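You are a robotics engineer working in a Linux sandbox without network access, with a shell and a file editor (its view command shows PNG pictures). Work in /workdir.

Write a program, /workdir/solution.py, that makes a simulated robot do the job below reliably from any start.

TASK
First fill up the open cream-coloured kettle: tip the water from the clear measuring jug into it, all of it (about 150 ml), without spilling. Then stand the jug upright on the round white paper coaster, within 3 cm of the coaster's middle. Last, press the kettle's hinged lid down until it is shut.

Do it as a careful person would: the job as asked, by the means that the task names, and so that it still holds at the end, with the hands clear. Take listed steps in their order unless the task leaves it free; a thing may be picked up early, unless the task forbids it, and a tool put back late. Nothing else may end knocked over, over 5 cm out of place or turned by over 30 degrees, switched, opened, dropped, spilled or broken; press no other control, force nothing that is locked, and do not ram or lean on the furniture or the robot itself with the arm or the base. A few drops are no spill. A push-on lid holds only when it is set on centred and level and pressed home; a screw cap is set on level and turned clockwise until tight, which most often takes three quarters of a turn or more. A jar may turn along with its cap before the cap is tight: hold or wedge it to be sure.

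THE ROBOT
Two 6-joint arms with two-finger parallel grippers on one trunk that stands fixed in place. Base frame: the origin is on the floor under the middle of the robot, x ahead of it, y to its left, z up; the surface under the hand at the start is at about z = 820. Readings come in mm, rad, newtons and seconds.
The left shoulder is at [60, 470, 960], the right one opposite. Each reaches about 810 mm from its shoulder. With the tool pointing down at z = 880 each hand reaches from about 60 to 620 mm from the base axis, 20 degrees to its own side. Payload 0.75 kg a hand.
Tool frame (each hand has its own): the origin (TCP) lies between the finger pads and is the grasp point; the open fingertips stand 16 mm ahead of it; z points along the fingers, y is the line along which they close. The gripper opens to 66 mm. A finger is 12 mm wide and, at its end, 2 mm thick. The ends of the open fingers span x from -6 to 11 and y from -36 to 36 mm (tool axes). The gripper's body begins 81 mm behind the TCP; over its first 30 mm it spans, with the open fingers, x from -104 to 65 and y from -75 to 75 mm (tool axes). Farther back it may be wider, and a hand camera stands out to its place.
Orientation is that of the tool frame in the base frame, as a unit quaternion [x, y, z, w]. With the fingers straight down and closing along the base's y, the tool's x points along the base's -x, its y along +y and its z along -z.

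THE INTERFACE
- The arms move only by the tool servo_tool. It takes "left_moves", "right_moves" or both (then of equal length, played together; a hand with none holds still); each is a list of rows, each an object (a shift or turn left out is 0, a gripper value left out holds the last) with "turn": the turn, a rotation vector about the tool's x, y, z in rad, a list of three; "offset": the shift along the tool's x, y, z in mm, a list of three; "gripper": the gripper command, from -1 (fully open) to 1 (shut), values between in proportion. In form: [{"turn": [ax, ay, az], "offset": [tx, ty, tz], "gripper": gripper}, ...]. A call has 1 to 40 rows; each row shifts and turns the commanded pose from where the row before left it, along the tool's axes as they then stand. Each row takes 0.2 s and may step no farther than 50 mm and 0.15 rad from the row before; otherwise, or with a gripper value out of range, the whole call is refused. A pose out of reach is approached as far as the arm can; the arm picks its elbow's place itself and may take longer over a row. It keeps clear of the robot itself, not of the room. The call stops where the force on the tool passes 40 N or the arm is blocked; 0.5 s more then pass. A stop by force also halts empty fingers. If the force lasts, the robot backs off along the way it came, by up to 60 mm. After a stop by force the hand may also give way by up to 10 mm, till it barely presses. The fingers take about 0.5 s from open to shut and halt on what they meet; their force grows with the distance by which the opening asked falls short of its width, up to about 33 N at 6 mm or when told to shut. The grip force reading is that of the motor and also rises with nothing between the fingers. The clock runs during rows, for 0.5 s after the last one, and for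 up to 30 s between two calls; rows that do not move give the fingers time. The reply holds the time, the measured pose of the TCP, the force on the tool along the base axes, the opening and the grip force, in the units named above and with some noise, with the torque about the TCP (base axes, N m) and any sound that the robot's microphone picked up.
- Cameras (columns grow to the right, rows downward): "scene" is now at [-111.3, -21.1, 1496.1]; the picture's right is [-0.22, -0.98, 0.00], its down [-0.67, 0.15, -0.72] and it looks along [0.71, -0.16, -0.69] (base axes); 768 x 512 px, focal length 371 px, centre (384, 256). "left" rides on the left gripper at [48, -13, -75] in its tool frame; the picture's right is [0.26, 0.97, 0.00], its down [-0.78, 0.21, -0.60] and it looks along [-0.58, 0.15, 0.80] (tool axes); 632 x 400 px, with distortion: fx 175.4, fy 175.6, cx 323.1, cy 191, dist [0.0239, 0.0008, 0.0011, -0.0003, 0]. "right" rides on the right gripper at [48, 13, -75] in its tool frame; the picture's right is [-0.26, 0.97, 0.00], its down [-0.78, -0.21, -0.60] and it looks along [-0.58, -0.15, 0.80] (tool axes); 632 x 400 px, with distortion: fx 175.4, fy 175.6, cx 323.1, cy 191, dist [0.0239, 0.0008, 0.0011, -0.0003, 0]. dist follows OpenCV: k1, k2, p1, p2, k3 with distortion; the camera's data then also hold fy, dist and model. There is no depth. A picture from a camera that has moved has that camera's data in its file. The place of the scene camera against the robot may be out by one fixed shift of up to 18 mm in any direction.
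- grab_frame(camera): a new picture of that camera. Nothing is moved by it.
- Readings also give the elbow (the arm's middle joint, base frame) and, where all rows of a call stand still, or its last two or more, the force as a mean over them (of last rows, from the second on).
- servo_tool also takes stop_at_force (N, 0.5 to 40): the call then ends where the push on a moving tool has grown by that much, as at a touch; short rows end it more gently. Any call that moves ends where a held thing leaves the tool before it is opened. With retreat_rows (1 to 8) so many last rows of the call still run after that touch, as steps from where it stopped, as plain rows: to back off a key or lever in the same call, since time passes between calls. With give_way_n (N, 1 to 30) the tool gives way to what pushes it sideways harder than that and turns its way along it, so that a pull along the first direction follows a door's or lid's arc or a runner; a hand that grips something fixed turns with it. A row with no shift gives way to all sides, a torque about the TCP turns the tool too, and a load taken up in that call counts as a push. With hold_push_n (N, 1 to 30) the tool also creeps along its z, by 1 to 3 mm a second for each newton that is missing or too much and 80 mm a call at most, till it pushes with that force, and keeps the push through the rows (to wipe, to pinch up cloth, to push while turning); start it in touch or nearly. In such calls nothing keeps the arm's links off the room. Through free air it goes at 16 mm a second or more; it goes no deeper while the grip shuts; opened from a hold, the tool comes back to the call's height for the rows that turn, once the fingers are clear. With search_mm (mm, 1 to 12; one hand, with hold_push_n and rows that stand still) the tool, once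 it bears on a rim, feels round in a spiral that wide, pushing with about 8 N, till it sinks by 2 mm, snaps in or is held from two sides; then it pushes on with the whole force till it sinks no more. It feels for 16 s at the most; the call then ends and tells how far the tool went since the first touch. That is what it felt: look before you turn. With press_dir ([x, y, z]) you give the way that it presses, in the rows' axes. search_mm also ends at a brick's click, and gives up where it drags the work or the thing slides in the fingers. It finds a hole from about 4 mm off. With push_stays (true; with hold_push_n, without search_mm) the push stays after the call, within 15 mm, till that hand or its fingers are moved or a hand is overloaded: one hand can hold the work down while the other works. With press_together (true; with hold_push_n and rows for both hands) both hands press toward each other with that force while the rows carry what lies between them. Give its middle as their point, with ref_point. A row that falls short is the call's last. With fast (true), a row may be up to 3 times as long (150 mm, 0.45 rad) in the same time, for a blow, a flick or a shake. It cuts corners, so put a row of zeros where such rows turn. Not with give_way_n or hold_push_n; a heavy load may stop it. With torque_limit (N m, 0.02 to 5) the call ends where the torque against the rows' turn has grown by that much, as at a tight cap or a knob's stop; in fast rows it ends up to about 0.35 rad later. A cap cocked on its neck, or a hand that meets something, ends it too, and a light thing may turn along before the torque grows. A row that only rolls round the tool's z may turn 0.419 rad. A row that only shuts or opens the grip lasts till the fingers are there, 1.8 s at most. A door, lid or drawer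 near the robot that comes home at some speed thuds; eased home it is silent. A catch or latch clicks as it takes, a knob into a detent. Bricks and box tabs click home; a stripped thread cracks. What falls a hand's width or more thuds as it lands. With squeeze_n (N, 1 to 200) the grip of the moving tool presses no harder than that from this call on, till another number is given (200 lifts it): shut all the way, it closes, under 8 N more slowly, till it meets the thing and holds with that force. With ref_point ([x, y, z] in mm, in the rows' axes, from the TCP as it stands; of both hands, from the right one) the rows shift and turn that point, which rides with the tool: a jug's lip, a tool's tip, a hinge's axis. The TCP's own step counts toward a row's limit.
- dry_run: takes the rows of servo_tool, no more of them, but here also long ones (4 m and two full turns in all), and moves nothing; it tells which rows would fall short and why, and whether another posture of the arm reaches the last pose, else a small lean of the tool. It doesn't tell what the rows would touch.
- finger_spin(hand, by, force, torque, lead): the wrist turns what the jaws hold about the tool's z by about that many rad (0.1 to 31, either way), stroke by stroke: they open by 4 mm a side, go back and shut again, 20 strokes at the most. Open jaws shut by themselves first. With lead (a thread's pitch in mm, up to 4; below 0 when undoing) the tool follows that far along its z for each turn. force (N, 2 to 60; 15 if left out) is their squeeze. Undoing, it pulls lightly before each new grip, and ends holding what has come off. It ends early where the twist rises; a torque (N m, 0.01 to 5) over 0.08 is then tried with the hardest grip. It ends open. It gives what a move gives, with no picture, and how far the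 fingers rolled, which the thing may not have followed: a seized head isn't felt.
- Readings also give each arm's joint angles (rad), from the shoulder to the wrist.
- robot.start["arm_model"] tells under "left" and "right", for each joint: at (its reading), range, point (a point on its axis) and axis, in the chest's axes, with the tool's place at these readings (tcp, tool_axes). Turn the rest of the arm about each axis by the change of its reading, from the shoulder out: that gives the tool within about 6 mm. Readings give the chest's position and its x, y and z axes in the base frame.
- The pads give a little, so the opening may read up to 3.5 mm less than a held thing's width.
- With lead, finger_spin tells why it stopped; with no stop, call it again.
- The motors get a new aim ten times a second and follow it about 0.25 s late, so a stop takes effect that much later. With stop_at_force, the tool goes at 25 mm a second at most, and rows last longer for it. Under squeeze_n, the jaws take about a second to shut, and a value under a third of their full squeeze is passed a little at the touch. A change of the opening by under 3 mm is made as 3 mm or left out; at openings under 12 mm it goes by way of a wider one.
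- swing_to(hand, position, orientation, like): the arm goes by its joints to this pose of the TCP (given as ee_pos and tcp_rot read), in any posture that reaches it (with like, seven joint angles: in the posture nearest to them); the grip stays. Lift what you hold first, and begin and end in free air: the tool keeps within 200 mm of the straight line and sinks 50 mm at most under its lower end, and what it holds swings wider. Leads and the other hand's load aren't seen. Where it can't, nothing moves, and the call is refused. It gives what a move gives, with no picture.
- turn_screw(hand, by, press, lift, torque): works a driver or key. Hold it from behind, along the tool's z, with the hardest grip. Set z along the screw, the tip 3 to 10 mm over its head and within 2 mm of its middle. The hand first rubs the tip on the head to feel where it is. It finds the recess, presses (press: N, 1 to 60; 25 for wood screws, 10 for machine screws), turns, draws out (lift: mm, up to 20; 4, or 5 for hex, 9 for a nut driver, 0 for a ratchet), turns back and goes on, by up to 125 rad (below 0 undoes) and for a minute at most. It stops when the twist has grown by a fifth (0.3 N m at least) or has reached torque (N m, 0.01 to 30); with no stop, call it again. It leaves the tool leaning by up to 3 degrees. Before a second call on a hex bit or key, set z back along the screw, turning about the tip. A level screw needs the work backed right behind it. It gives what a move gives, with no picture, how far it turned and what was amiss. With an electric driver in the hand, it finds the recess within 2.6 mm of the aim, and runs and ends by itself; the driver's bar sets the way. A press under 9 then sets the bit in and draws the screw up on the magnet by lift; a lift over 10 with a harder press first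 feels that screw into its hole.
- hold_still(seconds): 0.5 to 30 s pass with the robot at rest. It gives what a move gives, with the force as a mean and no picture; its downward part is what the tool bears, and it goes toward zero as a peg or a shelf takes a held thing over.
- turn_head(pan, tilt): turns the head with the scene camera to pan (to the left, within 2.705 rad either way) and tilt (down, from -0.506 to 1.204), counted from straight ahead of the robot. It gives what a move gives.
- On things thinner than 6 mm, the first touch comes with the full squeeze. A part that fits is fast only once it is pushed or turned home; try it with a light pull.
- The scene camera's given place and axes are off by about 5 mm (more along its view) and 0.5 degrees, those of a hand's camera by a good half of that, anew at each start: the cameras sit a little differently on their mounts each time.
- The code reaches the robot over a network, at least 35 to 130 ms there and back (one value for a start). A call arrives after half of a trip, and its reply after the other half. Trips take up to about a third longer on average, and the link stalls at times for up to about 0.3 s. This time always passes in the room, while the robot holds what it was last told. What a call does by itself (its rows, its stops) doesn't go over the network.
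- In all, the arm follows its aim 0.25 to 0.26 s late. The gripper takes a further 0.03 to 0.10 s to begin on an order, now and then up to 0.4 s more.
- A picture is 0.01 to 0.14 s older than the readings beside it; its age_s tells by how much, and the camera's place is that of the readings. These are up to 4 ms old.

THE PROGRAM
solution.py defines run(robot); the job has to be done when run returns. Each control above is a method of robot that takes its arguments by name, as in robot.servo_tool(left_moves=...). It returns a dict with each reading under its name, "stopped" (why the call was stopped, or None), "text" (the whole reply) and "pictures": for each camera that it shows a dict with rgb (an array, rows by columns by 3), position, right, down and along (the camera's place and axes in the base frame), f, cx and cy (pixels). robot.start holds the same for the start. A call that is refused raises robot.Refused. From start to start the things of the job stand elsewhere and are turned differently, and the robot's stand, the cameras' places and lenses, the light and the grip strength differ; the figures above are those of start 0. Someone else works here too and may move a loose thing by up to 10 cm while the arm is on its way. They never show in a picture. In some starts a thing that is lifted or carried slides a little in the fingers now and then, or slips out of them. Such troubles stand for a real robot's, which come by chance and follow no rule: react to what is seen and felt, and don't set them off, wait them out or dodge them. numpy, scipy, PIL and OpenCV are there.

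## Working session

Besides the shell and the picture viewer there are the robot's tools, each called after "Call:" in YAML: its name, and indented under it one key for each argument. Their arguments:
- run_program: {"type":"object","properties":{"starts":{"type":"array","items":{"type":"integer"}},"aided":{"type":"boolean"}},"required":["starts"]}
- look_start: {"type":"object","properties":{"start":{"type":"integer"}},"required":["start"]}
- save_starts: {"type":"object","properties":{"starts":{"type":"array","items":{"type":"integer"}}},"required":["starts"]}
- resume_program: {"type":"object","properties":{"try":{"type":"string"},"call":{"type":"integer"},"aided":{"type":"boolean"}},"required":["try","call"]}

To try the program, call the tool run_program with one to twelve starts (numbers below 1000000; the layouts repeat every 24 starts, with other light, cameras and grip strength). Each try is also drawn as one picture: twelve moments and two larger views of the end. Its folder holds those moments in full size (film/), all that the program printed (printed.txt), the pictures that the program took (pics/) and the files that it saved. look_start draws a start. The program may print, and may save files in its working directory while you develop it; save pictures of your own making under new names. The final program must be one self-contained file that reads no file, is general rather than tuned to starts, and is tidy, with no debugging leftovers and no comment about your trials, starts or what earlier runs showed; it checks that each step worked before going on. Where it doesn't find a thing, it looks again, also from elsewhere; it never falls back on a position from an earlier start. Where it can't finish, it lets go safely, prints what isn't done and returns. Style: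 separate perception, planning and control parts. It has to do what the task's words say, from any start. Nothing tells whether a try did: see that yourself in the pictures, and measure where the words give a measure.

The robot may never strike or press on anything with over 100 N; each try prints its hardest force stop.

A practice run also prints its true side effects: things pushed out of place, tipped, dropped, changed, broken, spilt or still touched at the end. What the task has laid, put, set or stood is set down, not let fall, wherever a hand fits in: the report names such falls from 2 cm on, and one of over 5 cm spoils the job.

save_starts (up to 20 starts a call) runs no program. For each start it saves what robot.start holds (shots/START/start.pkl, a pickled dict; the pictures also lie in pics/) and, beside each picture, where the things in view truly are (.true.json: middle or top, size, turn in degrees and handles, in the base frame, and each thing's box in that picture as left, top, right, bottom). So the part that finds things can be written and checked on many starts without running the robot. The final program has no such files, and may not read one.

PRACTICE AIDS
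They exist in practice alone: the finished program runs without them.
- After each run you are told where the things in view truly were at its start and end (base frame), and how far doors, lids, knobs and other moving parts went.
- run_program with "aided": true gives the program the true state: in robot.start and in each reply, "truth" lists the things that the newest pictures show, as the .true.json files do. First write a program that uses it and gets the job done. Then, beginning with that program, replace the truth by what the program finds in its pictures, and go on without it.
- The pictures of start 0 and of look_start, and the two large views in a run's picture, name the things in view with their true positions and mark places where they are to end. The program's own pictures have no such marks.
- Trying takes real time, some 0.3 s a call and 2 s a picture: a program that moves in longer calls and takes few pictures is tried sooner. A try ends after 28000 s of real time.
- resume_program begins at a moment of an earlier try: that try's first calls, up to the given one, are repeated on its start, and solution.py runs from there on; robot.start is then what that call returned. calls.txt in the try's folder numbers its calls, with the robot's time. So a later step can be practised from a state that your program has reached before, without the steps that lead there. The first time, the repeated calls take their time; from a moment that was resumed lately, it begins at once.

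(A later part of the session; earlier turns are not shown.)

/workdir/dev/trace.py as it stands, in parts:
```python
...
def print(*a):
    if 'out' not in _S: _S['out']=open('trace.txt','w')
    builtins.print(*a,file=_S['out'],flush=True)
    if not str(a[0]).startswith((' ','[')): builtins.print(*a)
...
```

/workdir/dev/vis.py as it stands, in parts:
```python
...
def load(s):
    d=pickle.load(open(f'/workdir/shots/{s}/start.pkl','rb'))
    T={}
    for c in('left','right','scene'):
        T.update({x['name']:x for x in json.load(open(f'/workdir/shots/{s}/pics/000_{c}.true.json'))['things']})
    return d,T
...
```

Call:
run_program:
  starts: [350,336,337,338,339,341]
  aided: true

```text
start 350: the program ran to its end; ended at 260 s after 148 calls; force stops 0; side effects: none; picture: runs/039_start350/film.png
truly, at the start (base frame, mm): measuring jug middle [519.0, 83.0, 892.0], turned -90.0 degrees; kettle middle [355.0, -161.0, 918.0], turned -115.0 degrees; right coaster top [664.0, 221.0, 820.0], turned -77.0 degrees; kettle lid middle [346.0, -181.0, 1076.0], turned to 81.8 degrees (shut 0.0, open 82.0); cleaning cloth middle [397.0, 348.0, 823.0], its own corners [[287.0, 463.0, 823.0], [281.0, 245.0, 823.0], [501.0, 238.0, 823.0], [507.0, 456.0, 823.0]], 100% lying open; mirror cloth middle [397.0, 608.0, 823.0], its own corners [[287.0, 723.0, 823.0], [280.0, 506.0, 823.0], [500.0, 498.0, 823.0], [507.0, 715.0, 823.0]], 100% lying open; mug middle [580.0, 440.0, 867.0], turned -20.0 degrees
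truly, at the end (base frame, mm): measuring jug middle [671.0, 238.0, 893.0], turned 100.0 degrees; kettle middle [355.0, -161.0, 918.0], turned -115.0 degrees; kettle lid middle [367.0, -136.0, 1019.0], turned to -0.0 degrees (shut 0.0, open 82.0); cleaning cloth middle [397.0, 348.0, 823.0], its own corners [[287.0, 463.0, 823.0], [281.0, 245.0, 823.0], [501.0, 238.0, 823.0], [507.0, 456.0, 823.0]], 100% lying open; mirror cloth middle [397.0, 608.0, 823.0], its own corners [[287.0, 723.0, 823.0], [280.0, 506.0, 823.0], [500.0, 498.0, 823.0], [507.0, 715.0, 823.0]], 100% lying open; mug middle [580.0, 440.0, 867.0], turned -20.0 degrees
truly, parts that move: kettle lid turns from 0 (shut) to 82 (open) degrees: 81.8 at the start, -0 to 81.8 on the way, -0 at the end; small spray bottle trigger turns from 0 (shut) to 20 (open) degrees: -0 at the start, -0 to -0 on the way, -0 at the end; top linen drawer slides from 0 (shut) to 360 (open) mm: 0 at the start, 0 to 0 on the way, 0 at the end; kettle switch turns from 0 (shut) to 14 (open) degrees: 0 at the start, 0 to 0 on the way, 0 at the end; hair dryer switch slides from 0 (shut) to 16 (open) mm: -0 at the start, -0 to -0 on the way, -0 at the end; make-up mirror arm turns from 0 (shut) to 60 (open) degrees: 60 at the start, 60 to 60 on the way, 60 at the end; make-up mirror turns from 0 (shut) to 35 (open) degrees: -0 at the start, -0 to -0 on the way, -0 at the end
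INJECT ('liftslide', 30, 2)
Trouble: the jug slides in the fingers
Done: fill the kettle
Done: stand the jug on the coaster
Done: shut the lid
Done: see that the jug is still on the coaster

start 336: the program ran to its end; ended at 657 s after 372 calls; force stops 0; side effects: none; picture: runs/039_start336/film.png
truly, at the start (base frame, mm): measuring jug middle [370.0, 144.0, 892.0], turned -90.0 degrees; kettle middle [475.0, -147.0, 918.0], turned 11.0 degrees; right coaster top [661.0, 212.0, 820.0], turned -172.0 degrees; kettle lid middle [496.0, -143.0, 1076.0], turned to 81.8 degrees (shut 0.0, open 82.0); cleaning cloth middle [447.0, 348.0, 823.0], its own corners [[337.0, 463.0, 823.0], [331.0, 245.0, 823.0], [551.0, 238.0, 823.0], [557.0, 456.0, 823.0]], 100% lying open; mirror cloth middle [447.0, 608.0, 823.0], its own corners [[337.0, 723.0, 823.0], [330.0, 506.0, 823.0], [550.0, 498.0, 823.0], [557.0, 715.0, 823.0]], 100% lying open; mug middle [630.0, 440.0, 867.0], turned -20.0 degrees
truly, at the end (base frame, mm): measuring jug middle [662.0, 196.0, 893.0], turned -88.0 degrees; kettle middle [475.0, -147.0, 918.0], turned 11.0 degrees; right coaster top [661.0, 212.0, 820.0], turned -172.0 degrees; kettle lid middle [447.0, -152.0, 1019.0], turned to -0.0 degrees (shut 0.0, open 82.0); cleaning cloth middle [447.0, 348.0, 823.0], its own corners [[337.0, 463.0, 823.0], [331.0, 245.0, 823.0], [551.0, 238.0, 823.0], [557.0, 456.0, 823.0]], 100% lying open; mirror cloth middle [447.0, 608.0, 823.0], its own corners [[337.0, 723.0, 823.0], [330.0, 506.0, 823.0], [550.0, 498.0, 823.0], [557.0, 715.0, 823.0]], 100% lying open; mug middle [630.0, 440.0, 867.0], turned -20.0 degrees
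truly, parts that move: kettle lid turns from 0 (shut) to 82 (open) degrees: 81.8 at the start, -0 to 81.8 on the way, -0 at the end; make-up mirror arm turns from 0 (shut) to 60 (open) degrees: 60 at the start, 60 to 60 on the way, 60 at the end; top linen drawer slides from 0 (shut) to 360 (open) mm: 0 at the start, 0 to 0 on the way, 0 at the end; make-up mirror turns from 0 (shut) to 35 (open) degrees: -0 at the start, -0 to -0 on the way, -0 at the end; kettle switch turns from 0 (shut) to 14 (open) degrees: 0 at the start, 0 to 0 on the way, 0 at the end; small spray bottle trigger turns from 0 (shut) to 20 (open) degrees: -0 at the start, -0 to -0 on the way, -0 at the end
INJECT ('liftslide', 30, 1)
Trouble: the jug slides in the fingers
Done: fill the kettle
Done: stand the jug on the coaster
Done: shut the lid
Done: see that the jug is still on the coaster

start 337: the program ran to its end; ended at 233 s after 138 calls; force stops 0; side effects: none; picture: runs/039_start337/film.png
truly, at the start (base frame, mm): measuring jug middle [467.0, 21.0, 892.0], turned -90.0 degrees; kettle middle [489.0, -226.0, 918.0], turned 104.0 degrees; right coaster top [716.0, 202.0, 820.0], turned -161.0 degrees; kettle lid middle [483.0, -205.0, 1076.0], turned to 81.8 degrees (shut 0.0, open 82.0); make-up mirror arm middle [532.0, 582.0, 1380.0], turned to 60.0 degrees (shut 0.0, open 60.0); mirror cloth middle [447.0, 558.0, 823.0], its own corners [[337.0, 673.0, 823.0], [330.0, 456.0, 823.0], [550.0, 448.0, 823.0], [557.0, 665.0, 823.0]], 100% lying open; cleaning cloth middle [447.0, 298.0, 823.0], its own corners [[337.0, 413.0, 823.0], [331.0, 195.0, 823.0], [551.0, 188.0, 823.0], [557.0, 406.0, 823.0]], 100% lying open; make-up mirror middle [583.0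, 552.0, 1480.0], turned to -0.0 degrees (shut 0.0, open 35.0); mug middle [630.0, 390.0, 867.0], turned -20.0 degrees
truly, at the end (base frame, mm): measuring jug middle [714.0, 191.0, 893.0], turned -140.0 degrees; kettle middle [489.0, -226.0, 918.0], turned 104.0 degrees; kettle lid middle [496.0, -253.0, 1019.0], turned to -0.0 degrees (shut 0.0, open 82.0); make-up mirror arm middle [532.0, 582.0, 1380.0], turned to 60.0 degrees (shut 0.0, open 60.0); mirror cloth middle [447.0, 558.0, 823.0], its own corners [[337.0, 673.0, 823.0], [330.0, 456.0, 823.0], [550.0, 448.0, 823.0], [557.0, 665.0, 823.0]], 100% lying open; cleaning cloth middle [447.0, 298.0, 823.0], its own corners [[337.0, 413.0, 823.0], [331.0, 195.0, 823.0], [551.0, 188.0, 823.0], [557.0, 406.0, 823.0]], 100% lying open; make-up mirror middle [583.0, 552.0, 1480.0], turned to -0.0 degrees (shut 0.0, open 35.0); mug middle [630.0, 390.0, 867.0], turned -20.0 degrees
truly, parts that move: kettle lid turns from 0 (shut) to 82 (open) degrees: 81.8 at the start, -0 to 81.8 on the way, -0 at the end; make-up mirror arm turns from 0 (shut) to 60 (open) degrees: 60 at the start, 60 to 60 on the way, 60 at the end; make-up mirror turns from 0 (shut) to 35 (open) degrees: -0 at the start, -0 to -0 on the way, -0 at the end; kettle switch turns from 0 (shut) to 14 (open) degrees: 0 at the start, 0 to 0 on the way, 0 at the end; top linen drawer slides from 0 (shut) to 360 (open) mm: 0 at the start, 0 to 0 on the way, 0 at the end; hair dryer switch slides from 0 (shut) to 16 (open) mm: -0 at the start, -0 to -0 on the way, -0 at the end; small spray bottle trigger turns from 0 (shut) to 20 (open) degrees: -0 at the start, -0 to -0 on the way, -0 at the end
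INJECT ('liftslide', 20, 1)
Trouble: the jug slides in the fingers
Done: fill the kettle
Done: stand the jug on the coaster
Done: shut the lid
Done: see that the jug is still on the coaster

start 338: the program ran to its end; ended at 154 s after 82 calls; force stops 0; side effects: none; picture: runs/039_start338/film.png
truly, at the start (base frame, mm): measuring jug middle [270.0, 165.0, 892.0], turned -90.0 degrees; kettle middle [377.0, -82.0, 918.0], turned 19.0 degrees; right coaster top [479.0, 226.0, 820.0], turned 112.0 degrees; kettle lid middle [397.0, -74.0, 1076.0], turned to 81.8 degrees (shut 0.0, open 82.0); make-up mirror arm middle [432.0, 682.0, 1380.0], turned to 60.0 degrees (shut 0.0, open 60.0); cleaning cloth middle [347.0, 398.0, 823.0], its own corners [[237.0, 513.0, 823.0], [231.0, 295.0, 823.0], [451.0, 288.0, 823.0], [457.0, 506.0, 823.0]], 100% lying open; mug middle [530.0, 490.0, 867.0], turned -20.0 degrees; mirror cloth middle [347.0, 658.0, 823.0], its own corners [[237.0, 773.0, 823.0], [230.0, 556.0, 823.0], [450.0, 548.0, 823.0], [457.0, 765.0, 823.0]], 100% lying open; spent reed middle [650.0, -452.0, 917.0], turned -90.0 degrees
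truly, at the end (base frame, mm): measuring jug middle [473.0, 223.0, 893.0], turned -166.0 degrees; kettle middle [377.0, -82.0, 918.0], turned 19.0 degrees; kettle lid middle [350.0, -90.0, 1019.0], turned to -0.0 degrees (shut 0.0, open 82.0); make-up mirror arm middle [432.0, 682.0, 1380.0], turned to 60.0 degrees (shut 0.0, open 60.0); cleaning cloth middle [347.0, 398.0, 823.0], its own corners [[237.0, 513.0, 823.0], [231.0, 295.0, 823.0], [451.0, 288.0, 823.0], [457.0, 506.0, 823.0]], 100% lying open; mug middle [530.0, 490.0, 867.0], turned -20.0 degrees; mirror cloth middle [347.0, 658.0, 823.0], its own corners [[237.0, 773.0, 823.0], [230.0, 556.0, 823.0], [450.0, 548.0, 823.0], [457.0, 765.0, 823.0]], 100% lying open; spent reed middle [650.0, -452.0, 917.0], turned -90.0 degrees
truly, parts that move: kettle lid turns from 0 (shut) to 82 (open) degrees: 81.8 at the start, -0 to 81.8 on the way, -0 at the end; make-up mirror arm turns from 0 (shut) to 60 (open) degrees: 60 at the start, 60 to 60 on the way, 60 at the end; kettle switch turns from 0 (shut) to 14 (open) degrees: 0 at the start, 0 to 0 on the way, 0 at the end; hair dryer switch slides from 0 (shut) to 16 (open) mm: -0 at the start, -0 to -0 on the way, -0 at the end; top linen drawer slides from 0 (shut) to 360 (open) mm: 0 at the start, 0 to 0 on the way, 0 at the end; make-up mirror turns from 0 (shut) to 35 (open) degrees: -0 at the start, -0 to -0 on the way, -0 at the end; small spray bottle trigger turns from 0 (shut) to 20 (open) degrees: -0 at the start, -0 to -0 on the way, -0 at the end
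INJECT ('liftslide', 15, 1)
Done: fill the kettle
Done: stand the jug on the coaster
Done: shut the lid
Done: see that the jug is still on the coaster

start 339: the program ran to its end; ended at 150 s after 80 calls; force stops 0; side effects: none; picture: runs/039_start339/film.png
truly, at the start (base frame, mm): measuring jug middle [337.0, 170.0, 892.0], turned -90.0 degrees; kettle middle [377.0, -73.0, 918.0], turned -72.0 degrees; right coaster top [585.0, 259.0, 820.0], turned 146.0 degrees; kettle lid middle [384.0, -93.0, 1076.0], turned to 81.8 degrees (shut 0.0, open 82.0); make-up mirror arm middle [432.0, 682.0, 1380.0], turned to 60.0 degrees (shut 0.0, open 60.0); cleaning cloth middle [347.0, 398.0, 823.0], its own corners [[237.0, 513.0, 823.0], [231.0, 295.0, 823.0], [451.0, 288.0, 823.0], [457.0, 506.0, 823.0]], 100% lying open; mug middle [530.0, 490.0, 867.0], turned -20.0 degrees; mirror cloth middle [347.0, 658.0, 823.0], its own corners [[237.0, 773.0, 823.0], [230.0, 556.0, 823.0], [450.0, 548.0, 823.0], [457.0, 765.0, 823.0]], 100% lying open; spent reed middle [650.0, -452.0, 917.0], turned -90.0 degrees
truly, at the end (base frame, mm): measuring jug middle [585.0, 255.0, 893.0], turned -160.0 degrees; kettle middle [377.0, -73.0, 918.0], turned -72.0 degrees; right coaster top [585.0, 259.0, 820.0], turned 146.0 degrees; kettle lid middle [369.0, -46.0, 1019.0], turned to -0.0 degrees (shut 0.0, open 82.0); make-up mirror arm middle [432.0, 682.0, 1380.0], turned to 60.0 degrees (shut 0.0, open 60.0); cleaning cloth middle [347.0, 398.0, 823.0], its own corners [[237.0, 513.0, 823.0], [231.0, 295.0, 823.0], [451.0, 288.0, 823.0], [457.0, 506.0, 823.0]], 100% lying open; mug middle [530.0, 490.0, 867.0], turned -20.0 degrees;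 mirror cloth middle [347.0, 658.0, 823.0], its own corners [[237.0, 773.0, 823.0], [230.0, 556.0, 823.0], [450.0, 548.0, 823.0], [457.0, 765.0, 823.0]], 100% lying open; spent reed middle [650.0, -452.0, 917.0], turned -90.0 degrees
truly, parts that move: kettle lid turns from 0 (shut) to 82 (open) degrees: 81.8 at the start, -0 to 81.8 on the way, -0 at the end; make-up mirror arm turns from 0 (shut) to 60 (open) degrees: 60 at the start, 60 to 60 on the way, 60 at the end; kettle switch turns from 0 (shut) to 14 (open) degrees: 0 at the start, 0 to 0 on the way, 0 at the end; small spray bottle trigger turns from 0 (shut) to 20 (open) degrees: -0 at the start, -0 to -0 on the way, -0 at the end; top linen drawer slides from 0 (shut) to 360 (open) mm: 0 at the start, 0 to 0 on the way, 0 at the end; hair dryer switch slides from 0 (shut) to 16 (open) mm: -0 at the start, -0 to -0 on the way, -0 at the end
INJECT ('liftslide', 25, 1)
Done: fill the kettle
Done: stand the jug on the coaster
Done: shut the lid
Done: see that the jug is still on the coaster

start 341: the program ran to its end; ended at 200 s after 108 calls; force stops 0; side effects: none; picture: runs/039_start341/film.png
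truly, at the start (base frame, mm): measuring jug middle [379.0, 81.0, 892.0], turned -90.0 degrees; kettle middle [390.0, -161.0, 918.0], turned -64.0 degrees; right coaster top [596.0, 175.0, 820.0], turned 179.0 degrees; kettle lid middle [400.0, -180.0, 1076.0], turned to 81.8 degrees (shut 0.0, open 82.0); mirror cloth middle [397.0, 558.0, 823.0], its own corners [[287.0, 673.0, 823.0], [280.0, 456.0, 823.0], [500.0, 448.0, 823.0], [507.0, 665.0, 823.0]], 100% lying open; cleaning cloth middle [397.0, 298.0, 823.0], its own corners [[287.0, 413.0, 823.0], [281.0, 195.0, 823.0], [501.0, 188.0, 823.0], [507.0, 406.0, 823.0]], 100% lying open; kettle switch middle [314.0, -225.0, 842.0], turned to 0.0 degrees (shut 0.0, open 14.0); mug middle [580.0, 390.0, 867.0], turned -20.0 degrees
truly, at the end (base frame, mm): measuring jug middle [583.0, 168.0, 893.0], turned -170.0 degrees; kettle middle [390.0, -161.0, 918.0], turned -64.0 degrees; kettle lid middle [378.0, -136.0, 1019.0], turned to -0.0 degrees (shut 0.0, open 82.0); mirror cloth middle [397.0, 558.0, 823.0], its own corners [[287.0, 673.0, 823.0], [280.0, 456.0, 823.0], [500.0, 448.0, 823.0], [507.0, 665.0, 823.0]], 100% lying open; cleaning cloth middle [397.0, 298.0, 823.0], its own corners [[287.0, 413.0, 823.0], [281.0, 195.0, 823.0], [501.0, 188.0, 823.0], [507.0, 406.0, 823.0]], 100% lying open; kettle switch middle [314.0, -225.0, 842.0], turned to 0.0 degrees (shut 0.0, open 14.0); mug middle [580.0, 390.0, 867.0], turned -20.0 degrees
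truly, parts that move: kettle lid turns from 0 (shut) to 82 (open) degrees: 81.8 at the start, -0 to 81.8 on the way, -0 at the end; kettle switch turns from 0 (shut) to 14 (open) degrees: 0 at the start, 0 to 0 on the way, 0 at the end; top linen drawer slides from 0 (shut) to 360 (open) mm: 0 at the start, 0 to 0 on the way, 0 at the end; small spray bottle trigger turns from 0 (shut) to 20 (open) degrees: -0 at the start, -0 to -0 on the way, -0 at the end; make-up mirror arm turns from 0 (shut) to 60 (open) degrees: 60 at the start, 60 to 60 on the way, 60 at the end; make-up mirror turns from 0 (shut) to 35 (open) degrees: -0 at the start, -0 to -0 on the way, -0 at the end; hair dryer switch slides from 0 (shut) to 16 (open) mm: -0 at the start, -0 to -0 on the way, -0 at the end
INJECT ('liftslide', 33, 1)
Done: fill the kettle
Done: stand the jug on the coaster
Done: shut the lid
Done: see that the jug is still on the coaster
```

```bash
cd /workdir; for s in 350 337 338 339 341; do echo == $s; awk '/lift_off/{n=14} n>0{print; n--}' runs/039_start$s/trace.txt | grep -E "lift_off|seen_drop|injected|TRUE jug|Trouble" | cut -c1-120 | head -14; done; echo == 336; grep -E "^\[|Trouble|seen_drop|Done" runs/039_start336/trace.txt | grep -vE "travel|steer_in|withdraw|carry|touch_down|reach_for|fetch" | cut -c1-100 | head -90
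```

```text
== 350
[12 t20.3] lift_off 
      seen_drop 1.6
        TRUE jug-belief [-6.3, -5.6, -0.5, 0.1, -0.1, -1.9] z -0.5 tilt 0.0
      seen_drop -0.7
        TRUE jug-belief [-11.5, -2.3, -2.6, 0.9, 2.4, -0.7] z 29.0 tilt 4.0
        TRUE jug-belief [-5.8, -4.0, 0.2, 0.9, -0.3, -2.0] z 30.2 tilt 4.0
[46 t75.0] lift_off 
      seen_drop -2.1
        TRUE jug-belief [-4.6, -6.4, 4.9, -1.0, 0.3, -1.4] z 0.5 tilt 0.0
  injected now
      seen_drop 18.6
        TRUE jug-belief [-2.5, -12.3, -21.5, 0.2, -0.6, -3.7] z 7.3 tilt 2.0
[81 t130.4] lift_off 
      seen_drop -0.3
== 337
[12 t18.9] lift_off 
      seen_drop 4.3
        TRUE jug-belief [-7.3, 13.1, 2.3, 2.4, -0.7, 4.1] z -0.5 tilt 0.0
  injected now
      seen_drop 19.6
        TRUE jug-belief [-27.5, 15.0, -7.9, 3.7, 8.1, 7.7] z 20.4 tilt 9.0
[45 t68.9] lift_off 
      seen_drop 0.6
        TRUE jug-belief [-5.0, 11.1, 2.1, 1.9, -0.1, 2.3] z -0.5 tilt 0.0
      seen_drop 2.4
        TRUE jug-belief [-3.2, 6.7, -3.4, -1.8, 0.1, 1.5] z 23.8 tilt 5.0
        TRUE jug-belief [-5.1, 11.9, 2.1, 1.8, 0.2, 3.2] z 23.8 tilt 5.0
[109 t179.6] lift_off 
      seen_drop 1.5
== 338
[12 t19.8] lift_off 
      seen_drop 9.7
        TRUE jug-belief [-3.1, -4.6, 2.6, 1.5, -1.7, -0.3] z 0.6 tilt 1.0
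  injected now
      seen_drop 14.1
        TRUE jug-belief [-22.6, -5.6, -1.5, 2.2, 4.8, 5.4] z 34.4 tilt 7.0
        TRUE jug-belief [-15.0, -7.8, -6.3, -1.4, 3.4, 2.3] z 34.3 tilt 7.0
== 339
[12 t18.7] lift_off 
      seen_drop 1.8
        TRUE jug-belief [-4.6, -5.4, 1.0, 0.4, -0.7, -1.4] z 0.5 tilt 0.0
  injected now
      seen_drop 0.4
        TRUE jug-belief [-11.4, -6.3, -5.5, -0.8, 5.9, -0.8] z 27.8 tilt 7.0
        TRUE jug-belief [-12.9, -7.9, -7.0, -2.1, 4.8, -0.6] z 27.7 tilt 7.0
== 341
[12 t19.5] lift_off 
      seen_drop 3.9
        TRUE jug-belief [-13.0, -11.6, -0.4, -0.3, -0.0, 1.9] z 0.5 tilt 0.0
  injected now
      seen_drop 8.0
        TRUE jug-belief [-31.2, -18.9, -7.6, -2.8, 5.9, 9.7] z 27.5 tilt 7.0
        TRUE jug-belief [-19.7, -13.7, -9.7, -2.2, 5.6, 3.7] z 27.5 tilt 7.0
[78 t140.1] lift_off 
      seen_drop 3.9
        TRUE jug-belief [-19.5, -14.1, 3.8, -0.2, -2.0, 0.6] z 0.5 tilt 0.0
      seen_drop 0.6
        TRUE jug-belief [-19.6, -11.7, 2.8, 1.3, -1.2, 1.1] z 35.3 tilt 2.0
        TRUE jug-belief [-18.8, -11.6, 4.5, -0.2, -1.7, 2.7] z 35.2 tilt 2.0
== 336
[0 t0.0] fill_kettle 
[4 t8.5] take right g[1]
[12 t19.2] lift_off 
      seen_drop 2.7
      seen_drop 21.9
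Trouble: the jug slides in the fingers
[35 t56.0] fill_kettle 
[39 t63.8] take right g[0]
[47 t74.2] lift_off 
      seen_drop 5.0
      seen_drop 7.0
[53 t78.9] pour (-140.0, [20.0, 5.0, 267.0], 24.0)
[56 t86.9] post_observer 
Done: fill the kettle
[86 t135.6] stand_jug_on_coaster 
[87 t135.6] put_aside 
[87 t135.6] put [367.0, 164.0, 105.0]
[99 t163.2] stand_jug_on_coaster 
[100 t163.2] look_for_coaster 
[103 t169.3] take left g[1]
[111 t179.5] lift_off 
      seen_drop 0.9
      seen_drop 3.0
[115 t182.3] put [673.0, 206.0, 90.0]
[126 t208.1] stand_jug_on_coaster 
[127 t208.1] look_for_coaster 
Done: stand the jug on the coaster
[127 t208.1] shut_lid 
[134 t223.5] press_lid 
[141 t238.1] shut_lid 
[148 t255.8] press_lid 
[165 t280.1] shut_lid 
[172 t297.7] press_lid 
[189 t323.0] shut_lid 
[198 t345.1] press_lid 
[215 t370.6] shut_lid 
[224 t392.8] press_lid 
[241 t417.8] shut_lid 
[250 t439.5] press_lid 
[267 t465.1] shut_lid 
[276 t487.3] press_lid 
[293 t512.2] shut_lid 
[302 t534.1] press_lid 
[319 t560.0] shut_lid 
[328 t582.4] press_lid 
[345 t607.8] shut_lid 
[354 t630.5] press_lid 
Done: shut the lid
[371 t656.6] stand_jug_on_coaster 
[372 t656.6] look_for_coaster 
Done: see that the jug is still on the coaster
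```

```bash
cd /workdir; awk '/\[127 t208.1\] shut_lid/{p=1} p{print}' runs/039_start336/trace.txt | cut -c1-170 | head -62; echo ...; awk '/\[345 t607.8\] shut_lid/{p=1} p{print}' runs/039_start336/trace.txt | cut -c1-170 | tail -16; grep lid_raised runs/039_start336/trace.txt | awk '{printf "%s ",$2}'
```

```text
[127 t208.1] shut_lid 
    128 world K [452.0, -161.0, -169.0] J [679.0, 209.0, 93.0] C [673.0, 206.0, 0.0]  TRUE [444.0, -153.0, -169.0] [662.0, 207.0, 92.0] [661.0, 212.0]
      lid_raised 0.52
[128 t208.1] travel ('right', [491.0, -308.0, 1028.0], [-0.17, 0.64, -0.75])
      129 follow right err [-0.6, -1.1, 3.5, -0.5, 0.5, 0.1] lag [0.0, 1.0, -1.0] F [-18.0, -3.0, -4.0] w 66.0
    130 world K [452.0, -161.0, -169.0] J [679.0, 209.0, 94.0] C [673.0, 206.0, 0.0]  TRUE [444.0, -153.0, -169.0] [662.0, 207.0, 92.0] [661.0, 212.0]
      131 locate kettle x1 q0.67 [-4.7, -2.4, -0.6, -0.0, -1.6, -1.4]
[131 t214.2] travel ('right', [547.0, -186.0, 1147.0], [0.21, 0.79, -0.57])
      132 follow right err [0.7, -2.3, 2.9, -0.4, -0.1, -0.6] lag [-2.0, 2.0, 0.0] F [-17.0, -6.0, -8.0] w 0.0
    133 world K [452.0, -162.0, -169.0] J [679.0, 208.0, 94.0] C [673.0, 206.0, 0.0]  TRUE [444.0, -153.0, -169.0] [662.0, 207.0, 92.0] [661.0, 212.0]
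      134 follow right err [0.7, 2.1, 1.8, 0.0, -0.4, 0.6] lag [-2.0, -0.0, -2.0] F [-10.0, -3.0, -1.0] w 0.0
[134 t223.5] press_lid 
      135 follow right err [0.5, -0.3, -1.1, 0.1, 0.0, 0.2] lag [-5.0, -1.0, 11.0] F [16.0, 4.0, 2.0] w 0.0
      136 follow right err [0.5, 0.2, 5.7, 0.4, -0.5, -0.4] lag [-5.0, -1.0, 5.0] F [16.0, 3.0, 4.0] w 0.0
      137 play right z 1046.4 lag [-6.0, -1.0, 1.0] F [13.0, 2.0, 7.0] w 0.0
     NOTE 138 None ['heard: click']
      138 play right z 1043.4 lag [-4.0, -1.0, -1.0] F [12.0, 2.0, 6.0] w 0.0
      139 follow right err [-1.2, 0.8, -1.3, -0.3, -0.4, 0.1] lag [-4.0, -3.0, 16.0] F [2.0, 1.0, -9.0] w 0.0
[139 t234.0] travel ('right', [300.0, -470.0, 1158.0], [-0.01, 0.0, -1.0])
      140 follow right err [1.9, 2.0, -0.9, -0.1, 0.4, 0.5] lag [-5.0, -2.0, 5.0] F [4.0, 1.0, -7.0] w 65.7
    141 world K [452.0, -162.0, -169.0] J [679.0, 208.0, 94.0] C [673.0, 206.0, 0.0]  TRUE [444.0, -153.0, -169.0] [662.0, 207.0, 92.0] [661.0, 212.0]
      lid_raised 0.40
[141 t238.1] withdraw 
[141 t238.1] shut_lid 
    142 world K [453.0, -162.0, -169.0] J [678.0, 208.0, 95.0] C [673.0, 206.0, 0.0]  TRUE [444.0, -153.0, -169.0] [662.0, 207.0, 92.0] [661.0, 212.0]
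      lid_raised 0.36
[142 t238.1] travel ('right', [492.0, -308.0, 1028.0], [-0.17, 0.64, -0.75])
      143 follow right err [-1.1, -1.9, 4.8, -0.4, -0.0, 0.2] lag [0.0, 2.0, 1.0] F [-16.0, -2.0, -3.0] w 65.7
    144 world K [452.0, -162.0, -169.0] J [678.0, 208.0, 95.0] C [673.0, 206.0, 0.0]  TRUE [444.0, -153.0, -169.0] [662.0, 207.0, 92.0] [661.0, 212.0]
      145 locate kettle x1 q0.56 [2.3, 2.4, 3.5, -1.0, 0.6, 0.2]
[145 t244.9] travel ('right', [547.0, -186.0, 1147.0], [0.21, 0.79, -0.57])
      146 follow right err [0.3, -0.6, 2.0, -0.4, -0.1, -0.5] lag [-1.0, 0.0, 1.0] F [-19.0, -6.0, -9.0] w 0.0
    147 world K [453.0, -162.0, -169.0] J [678.0, 208.0, 95.0] C [673.0, 206.0, 0.0]  TRUE [444.0, -153.0, -169.0] [662.0, 207.0, 92.0] [661.0, 212.0]
      148 follow right err [-0.0, 2.0, 4.2, 0.1, -0.5, 0.7] lag [-1.0, -2.0, -3.0] F [0.0, -1.0, 4.0] w 0.0
[148 t255.8] press_lid 
      149 follow right err [1.4, -2.1, -3.8, 0.2, 0.0, 0.1] lag [-5.0, -0.0, 12.0] F [16.0, 4.0, 2.0] w 0.0
      150 follow right err [0.4, 0.4, 0.7, -0.1, 0.2, -0.4] lag [-5.0, -1.0, 12.0] F [18.0, 3.0, 1.0] w 0.0
      151 play right z 1041.4 lag [-5.0, -1.0, 7.0] F [16.0, 3.0, 4.0] w 0.0
      152 play right z 1041.3 lag [-4.0, -1.0, 2.0] F [13.0, 4.0, 5.0] w 0.0
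      153 play right z 1041.1 lag [-4.0, -2.0, -3.0] F [14.0, 2.0, 9.0] w 0.0
      154 play right z 1041.0 lag [-5.0, -2.0, -7.0] F [12.0, 2.0, 11.0] w 0.0
      155 play right z 1040.8 lag [-5.0, -3.0, -12.0] F [11.0, 2.0, 15.0] w 0.0
      156 play right z 1040.6 lag [-5.0, -3.0, -17.0] F [10.0, 2.0, 18.0] w 0.0
      157 play right z 1040.4 lag [-6.0, -3.0, -22.0] F [9.0, -0.0, 21.0] w 0.0
      158 play right z 1040.5 lag [-6.0, -3.0, -27.0] F [9.0, 0.0, 24.0] w 0.0
      159 play right z 1040.3 lag [-6.0, -4.0, -32.0] F [6.0, -1.0, 25.0] w 0.0
      160 play right z 1039.9 lag [-7.0, -3.0, -36.0] F [7.0, -1.0, 30.0] w 0.0
      161 play right z 1039.8 lag [-8.0, -3.0, -41.0] F [2.0, -1.0, 32.0] w 0.0
      162 play right z 1039.5 lag [-8.0, -3.0, -46.0] F [3.0, -2.0, 35.0] w 0.0
      163 follow right err [-0.6, 0.3, 0.1, -0.4, -0.4, -0.0] lag [-5.0, -2.0, 15.0] F [-0.0, 2.0, -8.0] w 0.0
[163 t276.0] travel ('right', [300.0, -470.0, 1158.0], [-0.01, 0.0, -1.0])
      164 follow right err [2.1, 1.8, -2.3, 0.2, 0.1, 0.5] lag [-6.0, -2.0, 6.0] F [3.0, 1.0, -6.0] w 66.0
    165 world K [452.0, -162.0, -169.0] J [678.0, 208.0, 95.0] C [673.0, 206.0, 0.0]  TRUE [444.0, -153.0, -169.0] [662.0, 207.0, 92.0] [661.0, 212.0]
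      lid_raised 0.37
[165 t280.1] withdraw 
[165 t280.1] shut_lid 
    166 world K [453.0, -162.0, -169.0] J [679.0, 208.0, 95.0] C [673.0, 206.0, 0.0]  TRUE [444.0, -153.0, -169.0] [662.0, 207.0, 92.0] [661.0, 212.0]
      lid_raised 0.35
[166 t280.1] travel ('right', [492.0, -308.0, 1028.0], [-0.17, 0.64, -0.75])
      167 follow right err [-0.2, -1.5, 2.2, -0.4, -0.2, 0.3] lag [-1.0, 1.0, 4.0] F [-10.0, -2.0, -1.0] w 66.0
    168 world K [452.0, -162.0, -169.0] J [679.0, 208.0, 95.0] C [673.0, 206.0, 0.0]  TRUE [444.0, -153.0, -169.0] [662.0, 207.0, 92.0] [661.0, 212.0]
      169 locate kettle x1 q0.56 [-1.8, -0.1, -0.2, -0.0, -0.5, -0.3]
...
      364 play right z 1039.8 lag [-7.0, -5.0, -61.0] F [4.0, -1.0, 9.0] w 0.0
      365 play right z 1039.4 lag [-8.0, -6.0, -66.0] F [3.0, -2.0, 12.0] w 0.0
      366 play right z 1039.2 lag [-10.0, -7.0, -71.0] F [2.0, -1.0, 15.0] w 0.0
      367 play right z 1039.2 lag [-10.0, -7.0, -76.0] F [2.0, -2.0, 18.0] w 0.0
      368 play right z 1039.0 lag [-11.0, -8.0, -80.0] F [1.0, -3.0, 20.0] w 0.0
      369 follow right err [-12.0, -7.9, 54.7, 4.6, -6.0, -1.1] lag [7.0, 6.0, -40.0] F [1.0, 3.0, -6.0] w 0.0
[369 t652.3] travel ('right', [300.0, -470.0, 1158.0], [-0.01, 0.0, -1.0])
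      370 follow right err [-17.3, -5.4, 17.3, 5.5, -5.8, -0.9] lag [14.0, 5.0, -13.0] F [1.0, 1.0, -9.0] w 66.0
    371 world K [452.0, -162.0, -169.0] J [678.0, 208.0, 95.0] C [673.0, 206.0, 0.0]  TRUE [444.0, -153.0, -169.0] [662.0, 207.0, 92.0] [661.0, 212.0]
      lid_raised 0.35
Done: shut the lid
[371 t656.6] withdraw 
[371 t656.6] stand_jug_on_coaster 
    372 world K [452.0, -162.0, -169.0] J [678.0, 208.0, 95.0] C [673.0, 206.0, 0.0]  TRUE [444.0, -153.0, -169.0] [662.0, 207.0, 92.0] [661.0, 212.0]
[372 t656.6] look_for_coaster 
Done: see that the jug is still on the coaster
0.53 0.52 0.52 0.40 0.36 0.37 0.35 0.40 0.37 0.38 0.39 0.40 0.37 0.39 0.39 0.38 0.41 0.40 0.38 0.39 0.37 0.35 
```

View /workdir/runs/039_start336/film.png

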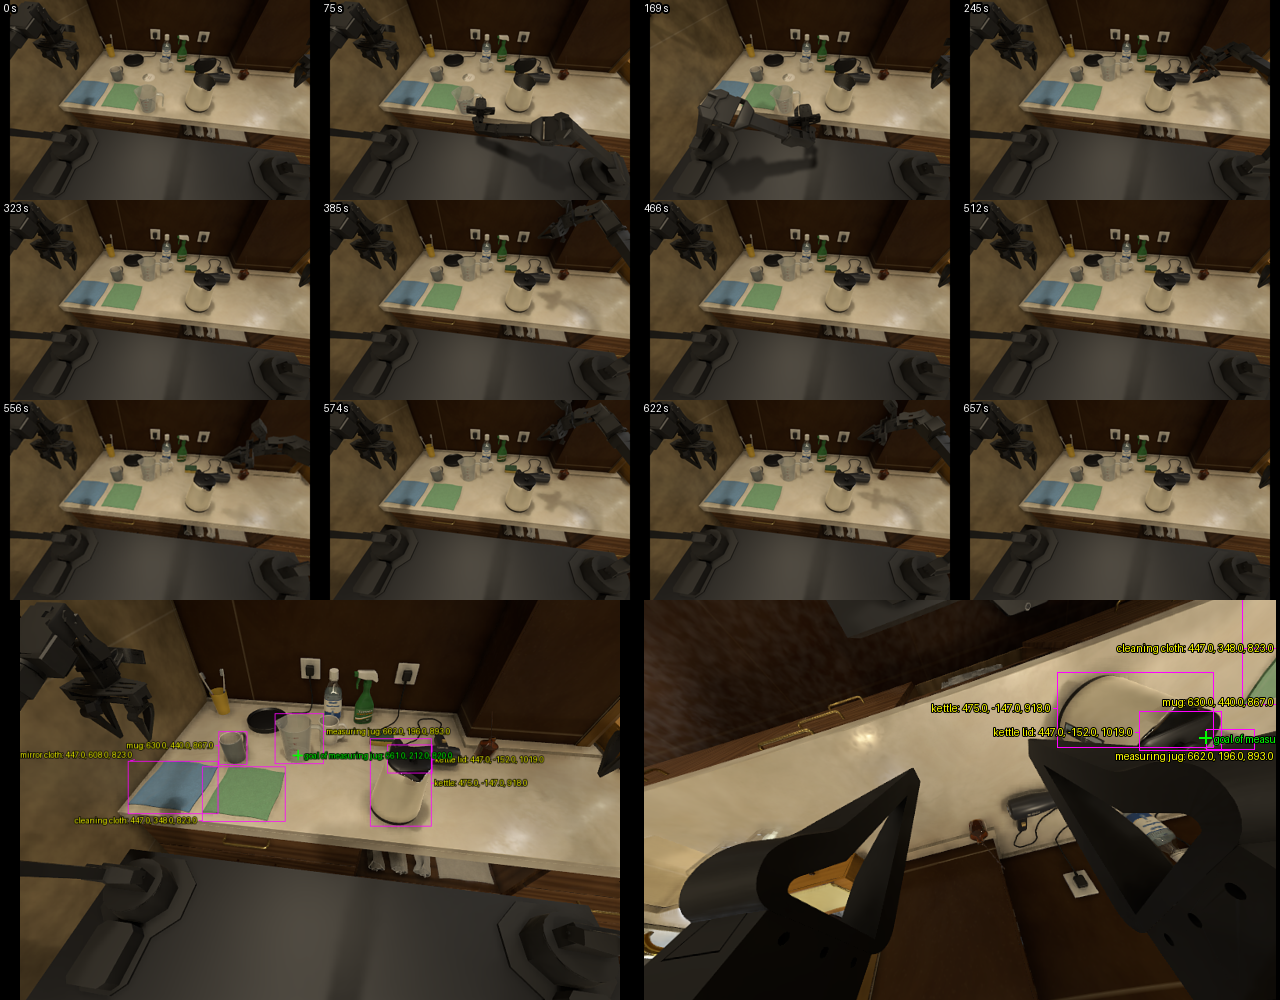

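```bash
cd /workdir; for d in runs/0[123]*/; do [ -f $d/trace.txt ] && grep -q "Done: shut" $d/trace.txt && echo "$(basename $d | sed 's/start//') $(grep lid_raised $d/trace.txt | awk '{printf "%s ",$2}' | cut -c1-24) c$(grep -c click $d/trace.txt)"; done | awk '{n=NF; printf "%s:%s/%s/%s%s  ", $1,$2,$(n-2),$(n-1),($n=="c1"?"":"["$n"]")} END{print ""}' | fold -w 220 | tail -16; awk '/\[345 t607.8\] shut_lid/{p=1} p{print}' runs/039_start336/trace.txt | grep -v world | cut -c1-150 | head -22
```

```text
011_0:c1/011_0  c1/011_0  011_1:c1/011_1  c1/011_1  011_12:c1/011_12  c1/011_12  011_14:c1/011_14  c1/011_14  011_5:c1/011_5  c1/011_5  011_8:c1/011_8  c1/011_8  011_9:c1/011_9  c1/011_9  012_10:0.72/0.72/0.13  012_11:0.
60/0.60/0.30  012_13:0.52/0.52/0.11  012_2:0.70/0.70/0.15  012_3:0.46/0.46/0.15  012_4:0.57/0.57/0.29  012_7:0.47/0.47/0.11  013_15:0.52/0.52/0.17  013_16:0.49/0.49/0.15  013_17:0.54/0.54/0.14  013_18:0.53/0.53/0.11  013
_19:0.48/0.48/0.19  013_20:0.70/0.70/0.08  013_21:0.56/0.56/0.27  013_23:0.43/0.43/0.08  013_6:0.50/0.50/0.12  015_101:0.56/0.56/0.10  015_102:0.57/0.57/0.12  015_103:0.49/0.50/0.07  015_104:0.51/0.50/0.20  015_105:0.58/
0.58/0.03  015_106:0.77/0.77/0.18  015_12:0.40/0.39/0.03  015_14:0.39/0.40/0.16  015_18:0.53/0.53/0.11  015_19:0.46/0.49/0.19  015_21:0.57/0.56/0.29  015_22:0.61/0.61/0.25  016_200:0.31/0.38/0.14  016_201:0.54/0.54/0.05 
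 016_202:0.43/0.44/0.26  016_203:0.66/0.67/0.19  016_204:0.43/0.44/0.08  016_205:0.52/0.52/0.15  016_206:0.42/0.42/0.17  016_207:0.45/0.46/0.16  016_208:0.45/0.46/0.10  016_209:0.59/0.60/0.18  016_210:0.55/0.55/0.12  016
_211:0.65/0.64/0.15  017_178541:0.60/0.61/0.10  017_247180:0.51/0.51/0.26  017_392186:0.67/0.67/0.26  017_402261:0.62/0.62/0.22  017_46080:0.61/0.60/0.23  017_564406:0.34/0.33/0.20  017_585246:0.60/0.60/0.11  017_732841:
0.57/0.57/0.14  017_738247:0.54/0.54/0.10  017_82035:0.52/0.52/0.13  017_834167:0.47/0.46/0.09  017_980228:0.38/0.35/0.20  018_2401:0.41/0.32/0.23  018_2402:0.70/0.70/0.13  018_2403:0.43/0.44/0.14  018_2404:0.62/0.61/0.2
5  018_2407:0.43/0.47/0.16  018_2409:0.52/0.53/0.06  018_2415:0.34/0.34/0.22  018_2416:0.36/0.36/0.15  018_2417:0.49/0.51/0.19  018_2420:0.65/0.66/0.14  018_2423:0.40/0.40/0.08  020_2400:0.72/0.73/0.30  020_2402:0.70/0.7
0/0.12  020_2408:0.44/0.42/0.22  020_2410:0.72/0.73/0.12  020_2411:0.66/0.66/0.24  020_2416:0.36/0.35/0.15  020_2418:0.53/0.53/0.13  020_2420:0.65/0.65/0.13  022_321:0.41/0.42/0.06  022_323:0.63/0.44/0.31  023_321:0.41/0
.42/0.08  023_323:0.63/0.63/0.28  025_325:0.53/0.53/0.20  038_350:0.44/0.45/0.22  039_336:0.53/0.40/0.36  039_337:0.42/0.41/0.16  039_338:0.63/0.62/0.21  039_339:0.47/0.47/0.15  039_341:0.58/0.58/0.12  039_350:0.44/0.45/
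0.23  
[345 t607.8] shut_lid 
      lid_raised 0.37
[346 t607.8] travel ('right', [492.0, -308.0, 1028.0], [-0.17, 0.64, -0.75])
      347 follow right err [-2.4, -1.0, 56.5, 4.6, -5.8, -1.5] lag [1.0, 1.0, -50.0] F [-7.0, -2.0, -1.0] w 66.0
      349 locate kettle x1 q0.54 [-0.6, 1.1, 0.2, -0.4, 0.1, -0.2]
[349 t614.7] travel ('right', [547.0, -186.0, 1147.0], [0.21, 0.79, -0.57])
      350 follow right err [-10.9, -13.2, 68.3, 4.9, -5.7, -1.9] lag [10.0, 13.0, -65.0] F [-20.0, -6.0, -12.0] w 0.0
      352 follow right err [-10.6, 1.0, 48.2, 1.4, -5.3, 0.6] lag [2.0, 6.0, -70.0] F [1.0, -1.0, 5.0] w 0.0
      353 follow right err [-14.3, -0.6, 40.7, 1.4, -4.0, 0.2] lag [4.0, 3.0, -70.0] F [1.0, 0.0, 7.0] w 0.0
      354 follow right err [-12.6, -6.3, 38.5, 1.2, -3.8, 0.0] lag [5.0, 5.0, -65.0] F [-12.0, -3.0, -4.0] w 0.0
[354 t630.5] press_lid 
      355 follow right err [-6.6, 1.7, 39.3, 1.8, -5.2, -0.3] lag [-5.0, -2.0, -44.0] F [16.0, 4.0, 3.0] w 0.0
      356 follow right err [-7.7, -0.9, 34.4, 2.0, -4.3, 0.2] lag [-3.0, -3.0, -57.0] F [0.0, -2.0, 4.0] w 0.0
      357 play right z 1072.1 lag [-3.0, -2.0, -58.0] F [2.0, -2.0, 6.0] w 0.0
      358 play right z 1067.8 lag [-4.0, -3.0, -59.0] F [2.0, -2.0, 7.0] w 0.0
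      359 play right z 1060.8 lag [-4.0, -4.0, -57.0] F [2.0, -1.0, 7.0] w 0.0
      360 play right z 1056.9 lag [-4.0, -4.0, -58.0] F [1.0, -0.0, 7.0] w 0.0
      361 play right z 1051.8 lag [-5.0, -4.0, -58.0] F [1.0, -1.0, 6.0] w 0.0
      362 play right z 1047.7 lag [-5.0, -4.0, -59.0] F [2.0, -1.0, 7.0] w 0.0
      363 play right z 1042.7 lag [-6.0, -5.0, -59.0] F [1.0, -2.0, 6.0] w 0.0
      364 play right z 1039.8 lag [-7.0, -5.0, -61.0] F [4.0, -1.0, 9.0] w 0.0
      365 play right z 1039.4 lag [-8.0, -6.0, -66.0] F [3.0, -2.0, 12.0] w 0.0
```

```bash
cd /workdir; awk '/\[328 t582.4\] press_lid/{p=1} /\[345 t607.8\] shut_lid/{p=0} p{print}' runs/039_start336/trace.txt | grep -v world | cut -c1-170 | tail -12; grep -c NOTE runs/039_start336/trace.txt; grep -B1 -A0 "travel ('right', \[300" runs/039_start336/trace.txt | grep follow | cut -c1-130 | tail -10; grep -B2 "travel ('right', \[300" runs/039_start336/trace.txt | grep play | cut -c1-130 | tail -10
python3 - <<'EOF'
import pickle
L=pickle.load(open('/workdir/runs/039_start336/log.pkl','rb'))
for i in (341,342,343,344):
    n,t,k,d=L[i]; print(i,n,t,len(k.get('right_moves',[])), d['clock'], d['right_ee_pos'], d['stopped'], [l for l in d['text'].split('\n') if not l.startswith(('left_','right_','chest','head','clock'))])
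EOF
```

```text
      336 play right z 1050.0 lag [-6.0, -5.0, -58.0] F [2.0, -0.0, 8.0] w 0.0
      337 play right z 1045.2 lag [-6.0, -6.0, -59.0] F [2.0, -0.0, 7.0] w 0.0
      338 play right z 1043.3 lag [-6.0, -7.0, -62.0] F [2.0, -2.0, 10.0] w 0.0
      339 play right z 1043.2 lag [-7.0, -7.0, -67.0] F [0.0, -2.0, 12.0] w 0.0
      340 play right z 1042.8 lag [-8.0, -7.0, -71.0] F [-4.0, -5.0, 16.0] w 0.0
      341 play right z 1042.7 lag [-9.0, -8.0, -76.0] F [-3.0, -6.0, 20.0] w 0.0
      342 play right z 1042.7 lag [-12.0, -9.0, -81.0] F [0.0, -2.0, 20.0] w 0.0
      343 follow right err [-11.8, -8.1, 57.7, 4.8, -6.1, -1.3] lag [10.0, 7.0, -51.0] F [-9.0, -5.0, -10.0] w 0.0
[343 t604.1] travel ('right', [300.0, -470.0, 1158.0], [-0.01, 0.0, -1.0])
      344 follow right err [-15.4, -4.8, 16.0, 5.2, -5.7, -1.3] lag [13.0, 5.0, -13.0] F [2.0, 2.0, -7.0] w 66.0
      lid_raised 0.39
[345 t607.8] withdraw 
1
      139 follow right err [-1.2, 0.8, -1.3, -0.3, -0.4, 0.1] lag [-4.0, -3.0, 16.0] F [2.0, 1.0, -9.0] w 0.0
      163 follow right err [-0.6, 0.3, 0.1, -0.4, -0.4, -0.0] lag [-5.0, -2.0, 15.0] F [-0.0, 2.0, -8.0] w 0.0
      187 follow right err [-7.9, -8.9, 61.9, 4.6, -6.2, -1.2] lag [3.0, 7.0, -47.0] F [-3.0, 2.0, -9.0] w 0.0
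      213 follow right err [-9.3, -7.3, 64.2, 5.0, -6.3, -1.0] lag [7.0, 6.0, -58.0] F [-13.0, -2.0, -9.0] w 0.0
      239 follow right err [-8.6, -6.4, 59.9, 4.4, -5.8, -1.0] lag [8.0, 6.0, -58.0] F [-12.0, -4.0, -9.0] w 0.0
      265 follow right err [-8.9, -6.5, 58.6, 4.5, -6.3, -1.2] lag [4.0, 5.0, -44.0] F [-3.0, 1.0, -8.0] w 0.0
      291 follow right err [-9.3, -5.6, 56.7, 4.8, -5.8, -1.0] lag [9.0, 5.0, -55.0] F [-12.0, -5.0, -11.0] w 0.0
      317 follow right err [-10.5, -6.7, 56.0, 4.8, -6.2, -1.2] lag [5.0, 5.0, -41.0] F [-3.0, 2.0, -8.0] w 0.0
      343 follow right err [-11.8, -8.1, 57.7, 4.8, -6.1, -1.3] lag [10.0, 7.0, -51.0] F [-9.0, -5.0, -10.0] w 0.0
      369 follow right err [-12.0, -7.9, 54.7, 4.6, -6.0, -1.1] lag [7.0, 6.0, -40.0] F [1.0, 3.0, -6.0] w 0.0
      138 play right z 1043.4 lag [-4.0, -1.0, -1.0] F [12.0, 2.0, 6.0] w 0.0
      162 play right z 1039.5 lag [-8.0, -3.0, -46.0] F [3.0, -2.0, 35.0] w 0.0
      186 play right z 1041.8 lag [-10.0, -5.0, -63.0] F [2.0, 1.0, 7.0] w 0.0
      212 play right z 1041.6 lag [-15.0, -8.0, -89.0] F [2.0, -4.0, 22.0] w 0.0
      238 play right z 1043.3 lag [-13.0, -8.0, -86.0] F [-7.0, -8.0, 23.0] w 0.0
      264 play right z 1039.5 lag [-15.0, -10.0, -85.0] F [1.0, -2.0, 21.0] w 0.0
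      290 play right z 1042.9 lag [-14.0, -8.0, -84.0] F [1.0, -3.0, 21.0] w 0.0
      316 play right z 1039.2 lag [-13.0, -10.0, -83.0] F [2.0, -4.0, 21.0] w 0.0
      342 play right z 1042.7 lag [-12.0, -9.0, -81.0] F [0.0, -2.0, 20.0] w 0.0
      368 play right z 1039.0 lag [-11.0, -8.0, -80.0] F [1.0, -3.0, 20.0] w 0.0
341 servo_tool press_lid 2 600.5 [422.6, -187.4, 1043.2] None ["right joints allow a turn about the tool's z of: [4.189, -1.92]"]
342 servo_tool press_lid 2 601.5 [425.9, -186.3, 1043.2] None ["right joints allow a turn about the tool's z of: [4.189, -1.92]"]
343 servo_tool press_lid 10 604.1 [411.4, -199.7, 1176.7] None ["right joints allow a turn about the tool's z of: [3.665, -2.269]"]
344 servo_tool press_lid 15 607.8 [277.2, -461.8, 1172.7] None ["right joints allow a turn about the tool's z of: [2.967, -2.967]"]
```

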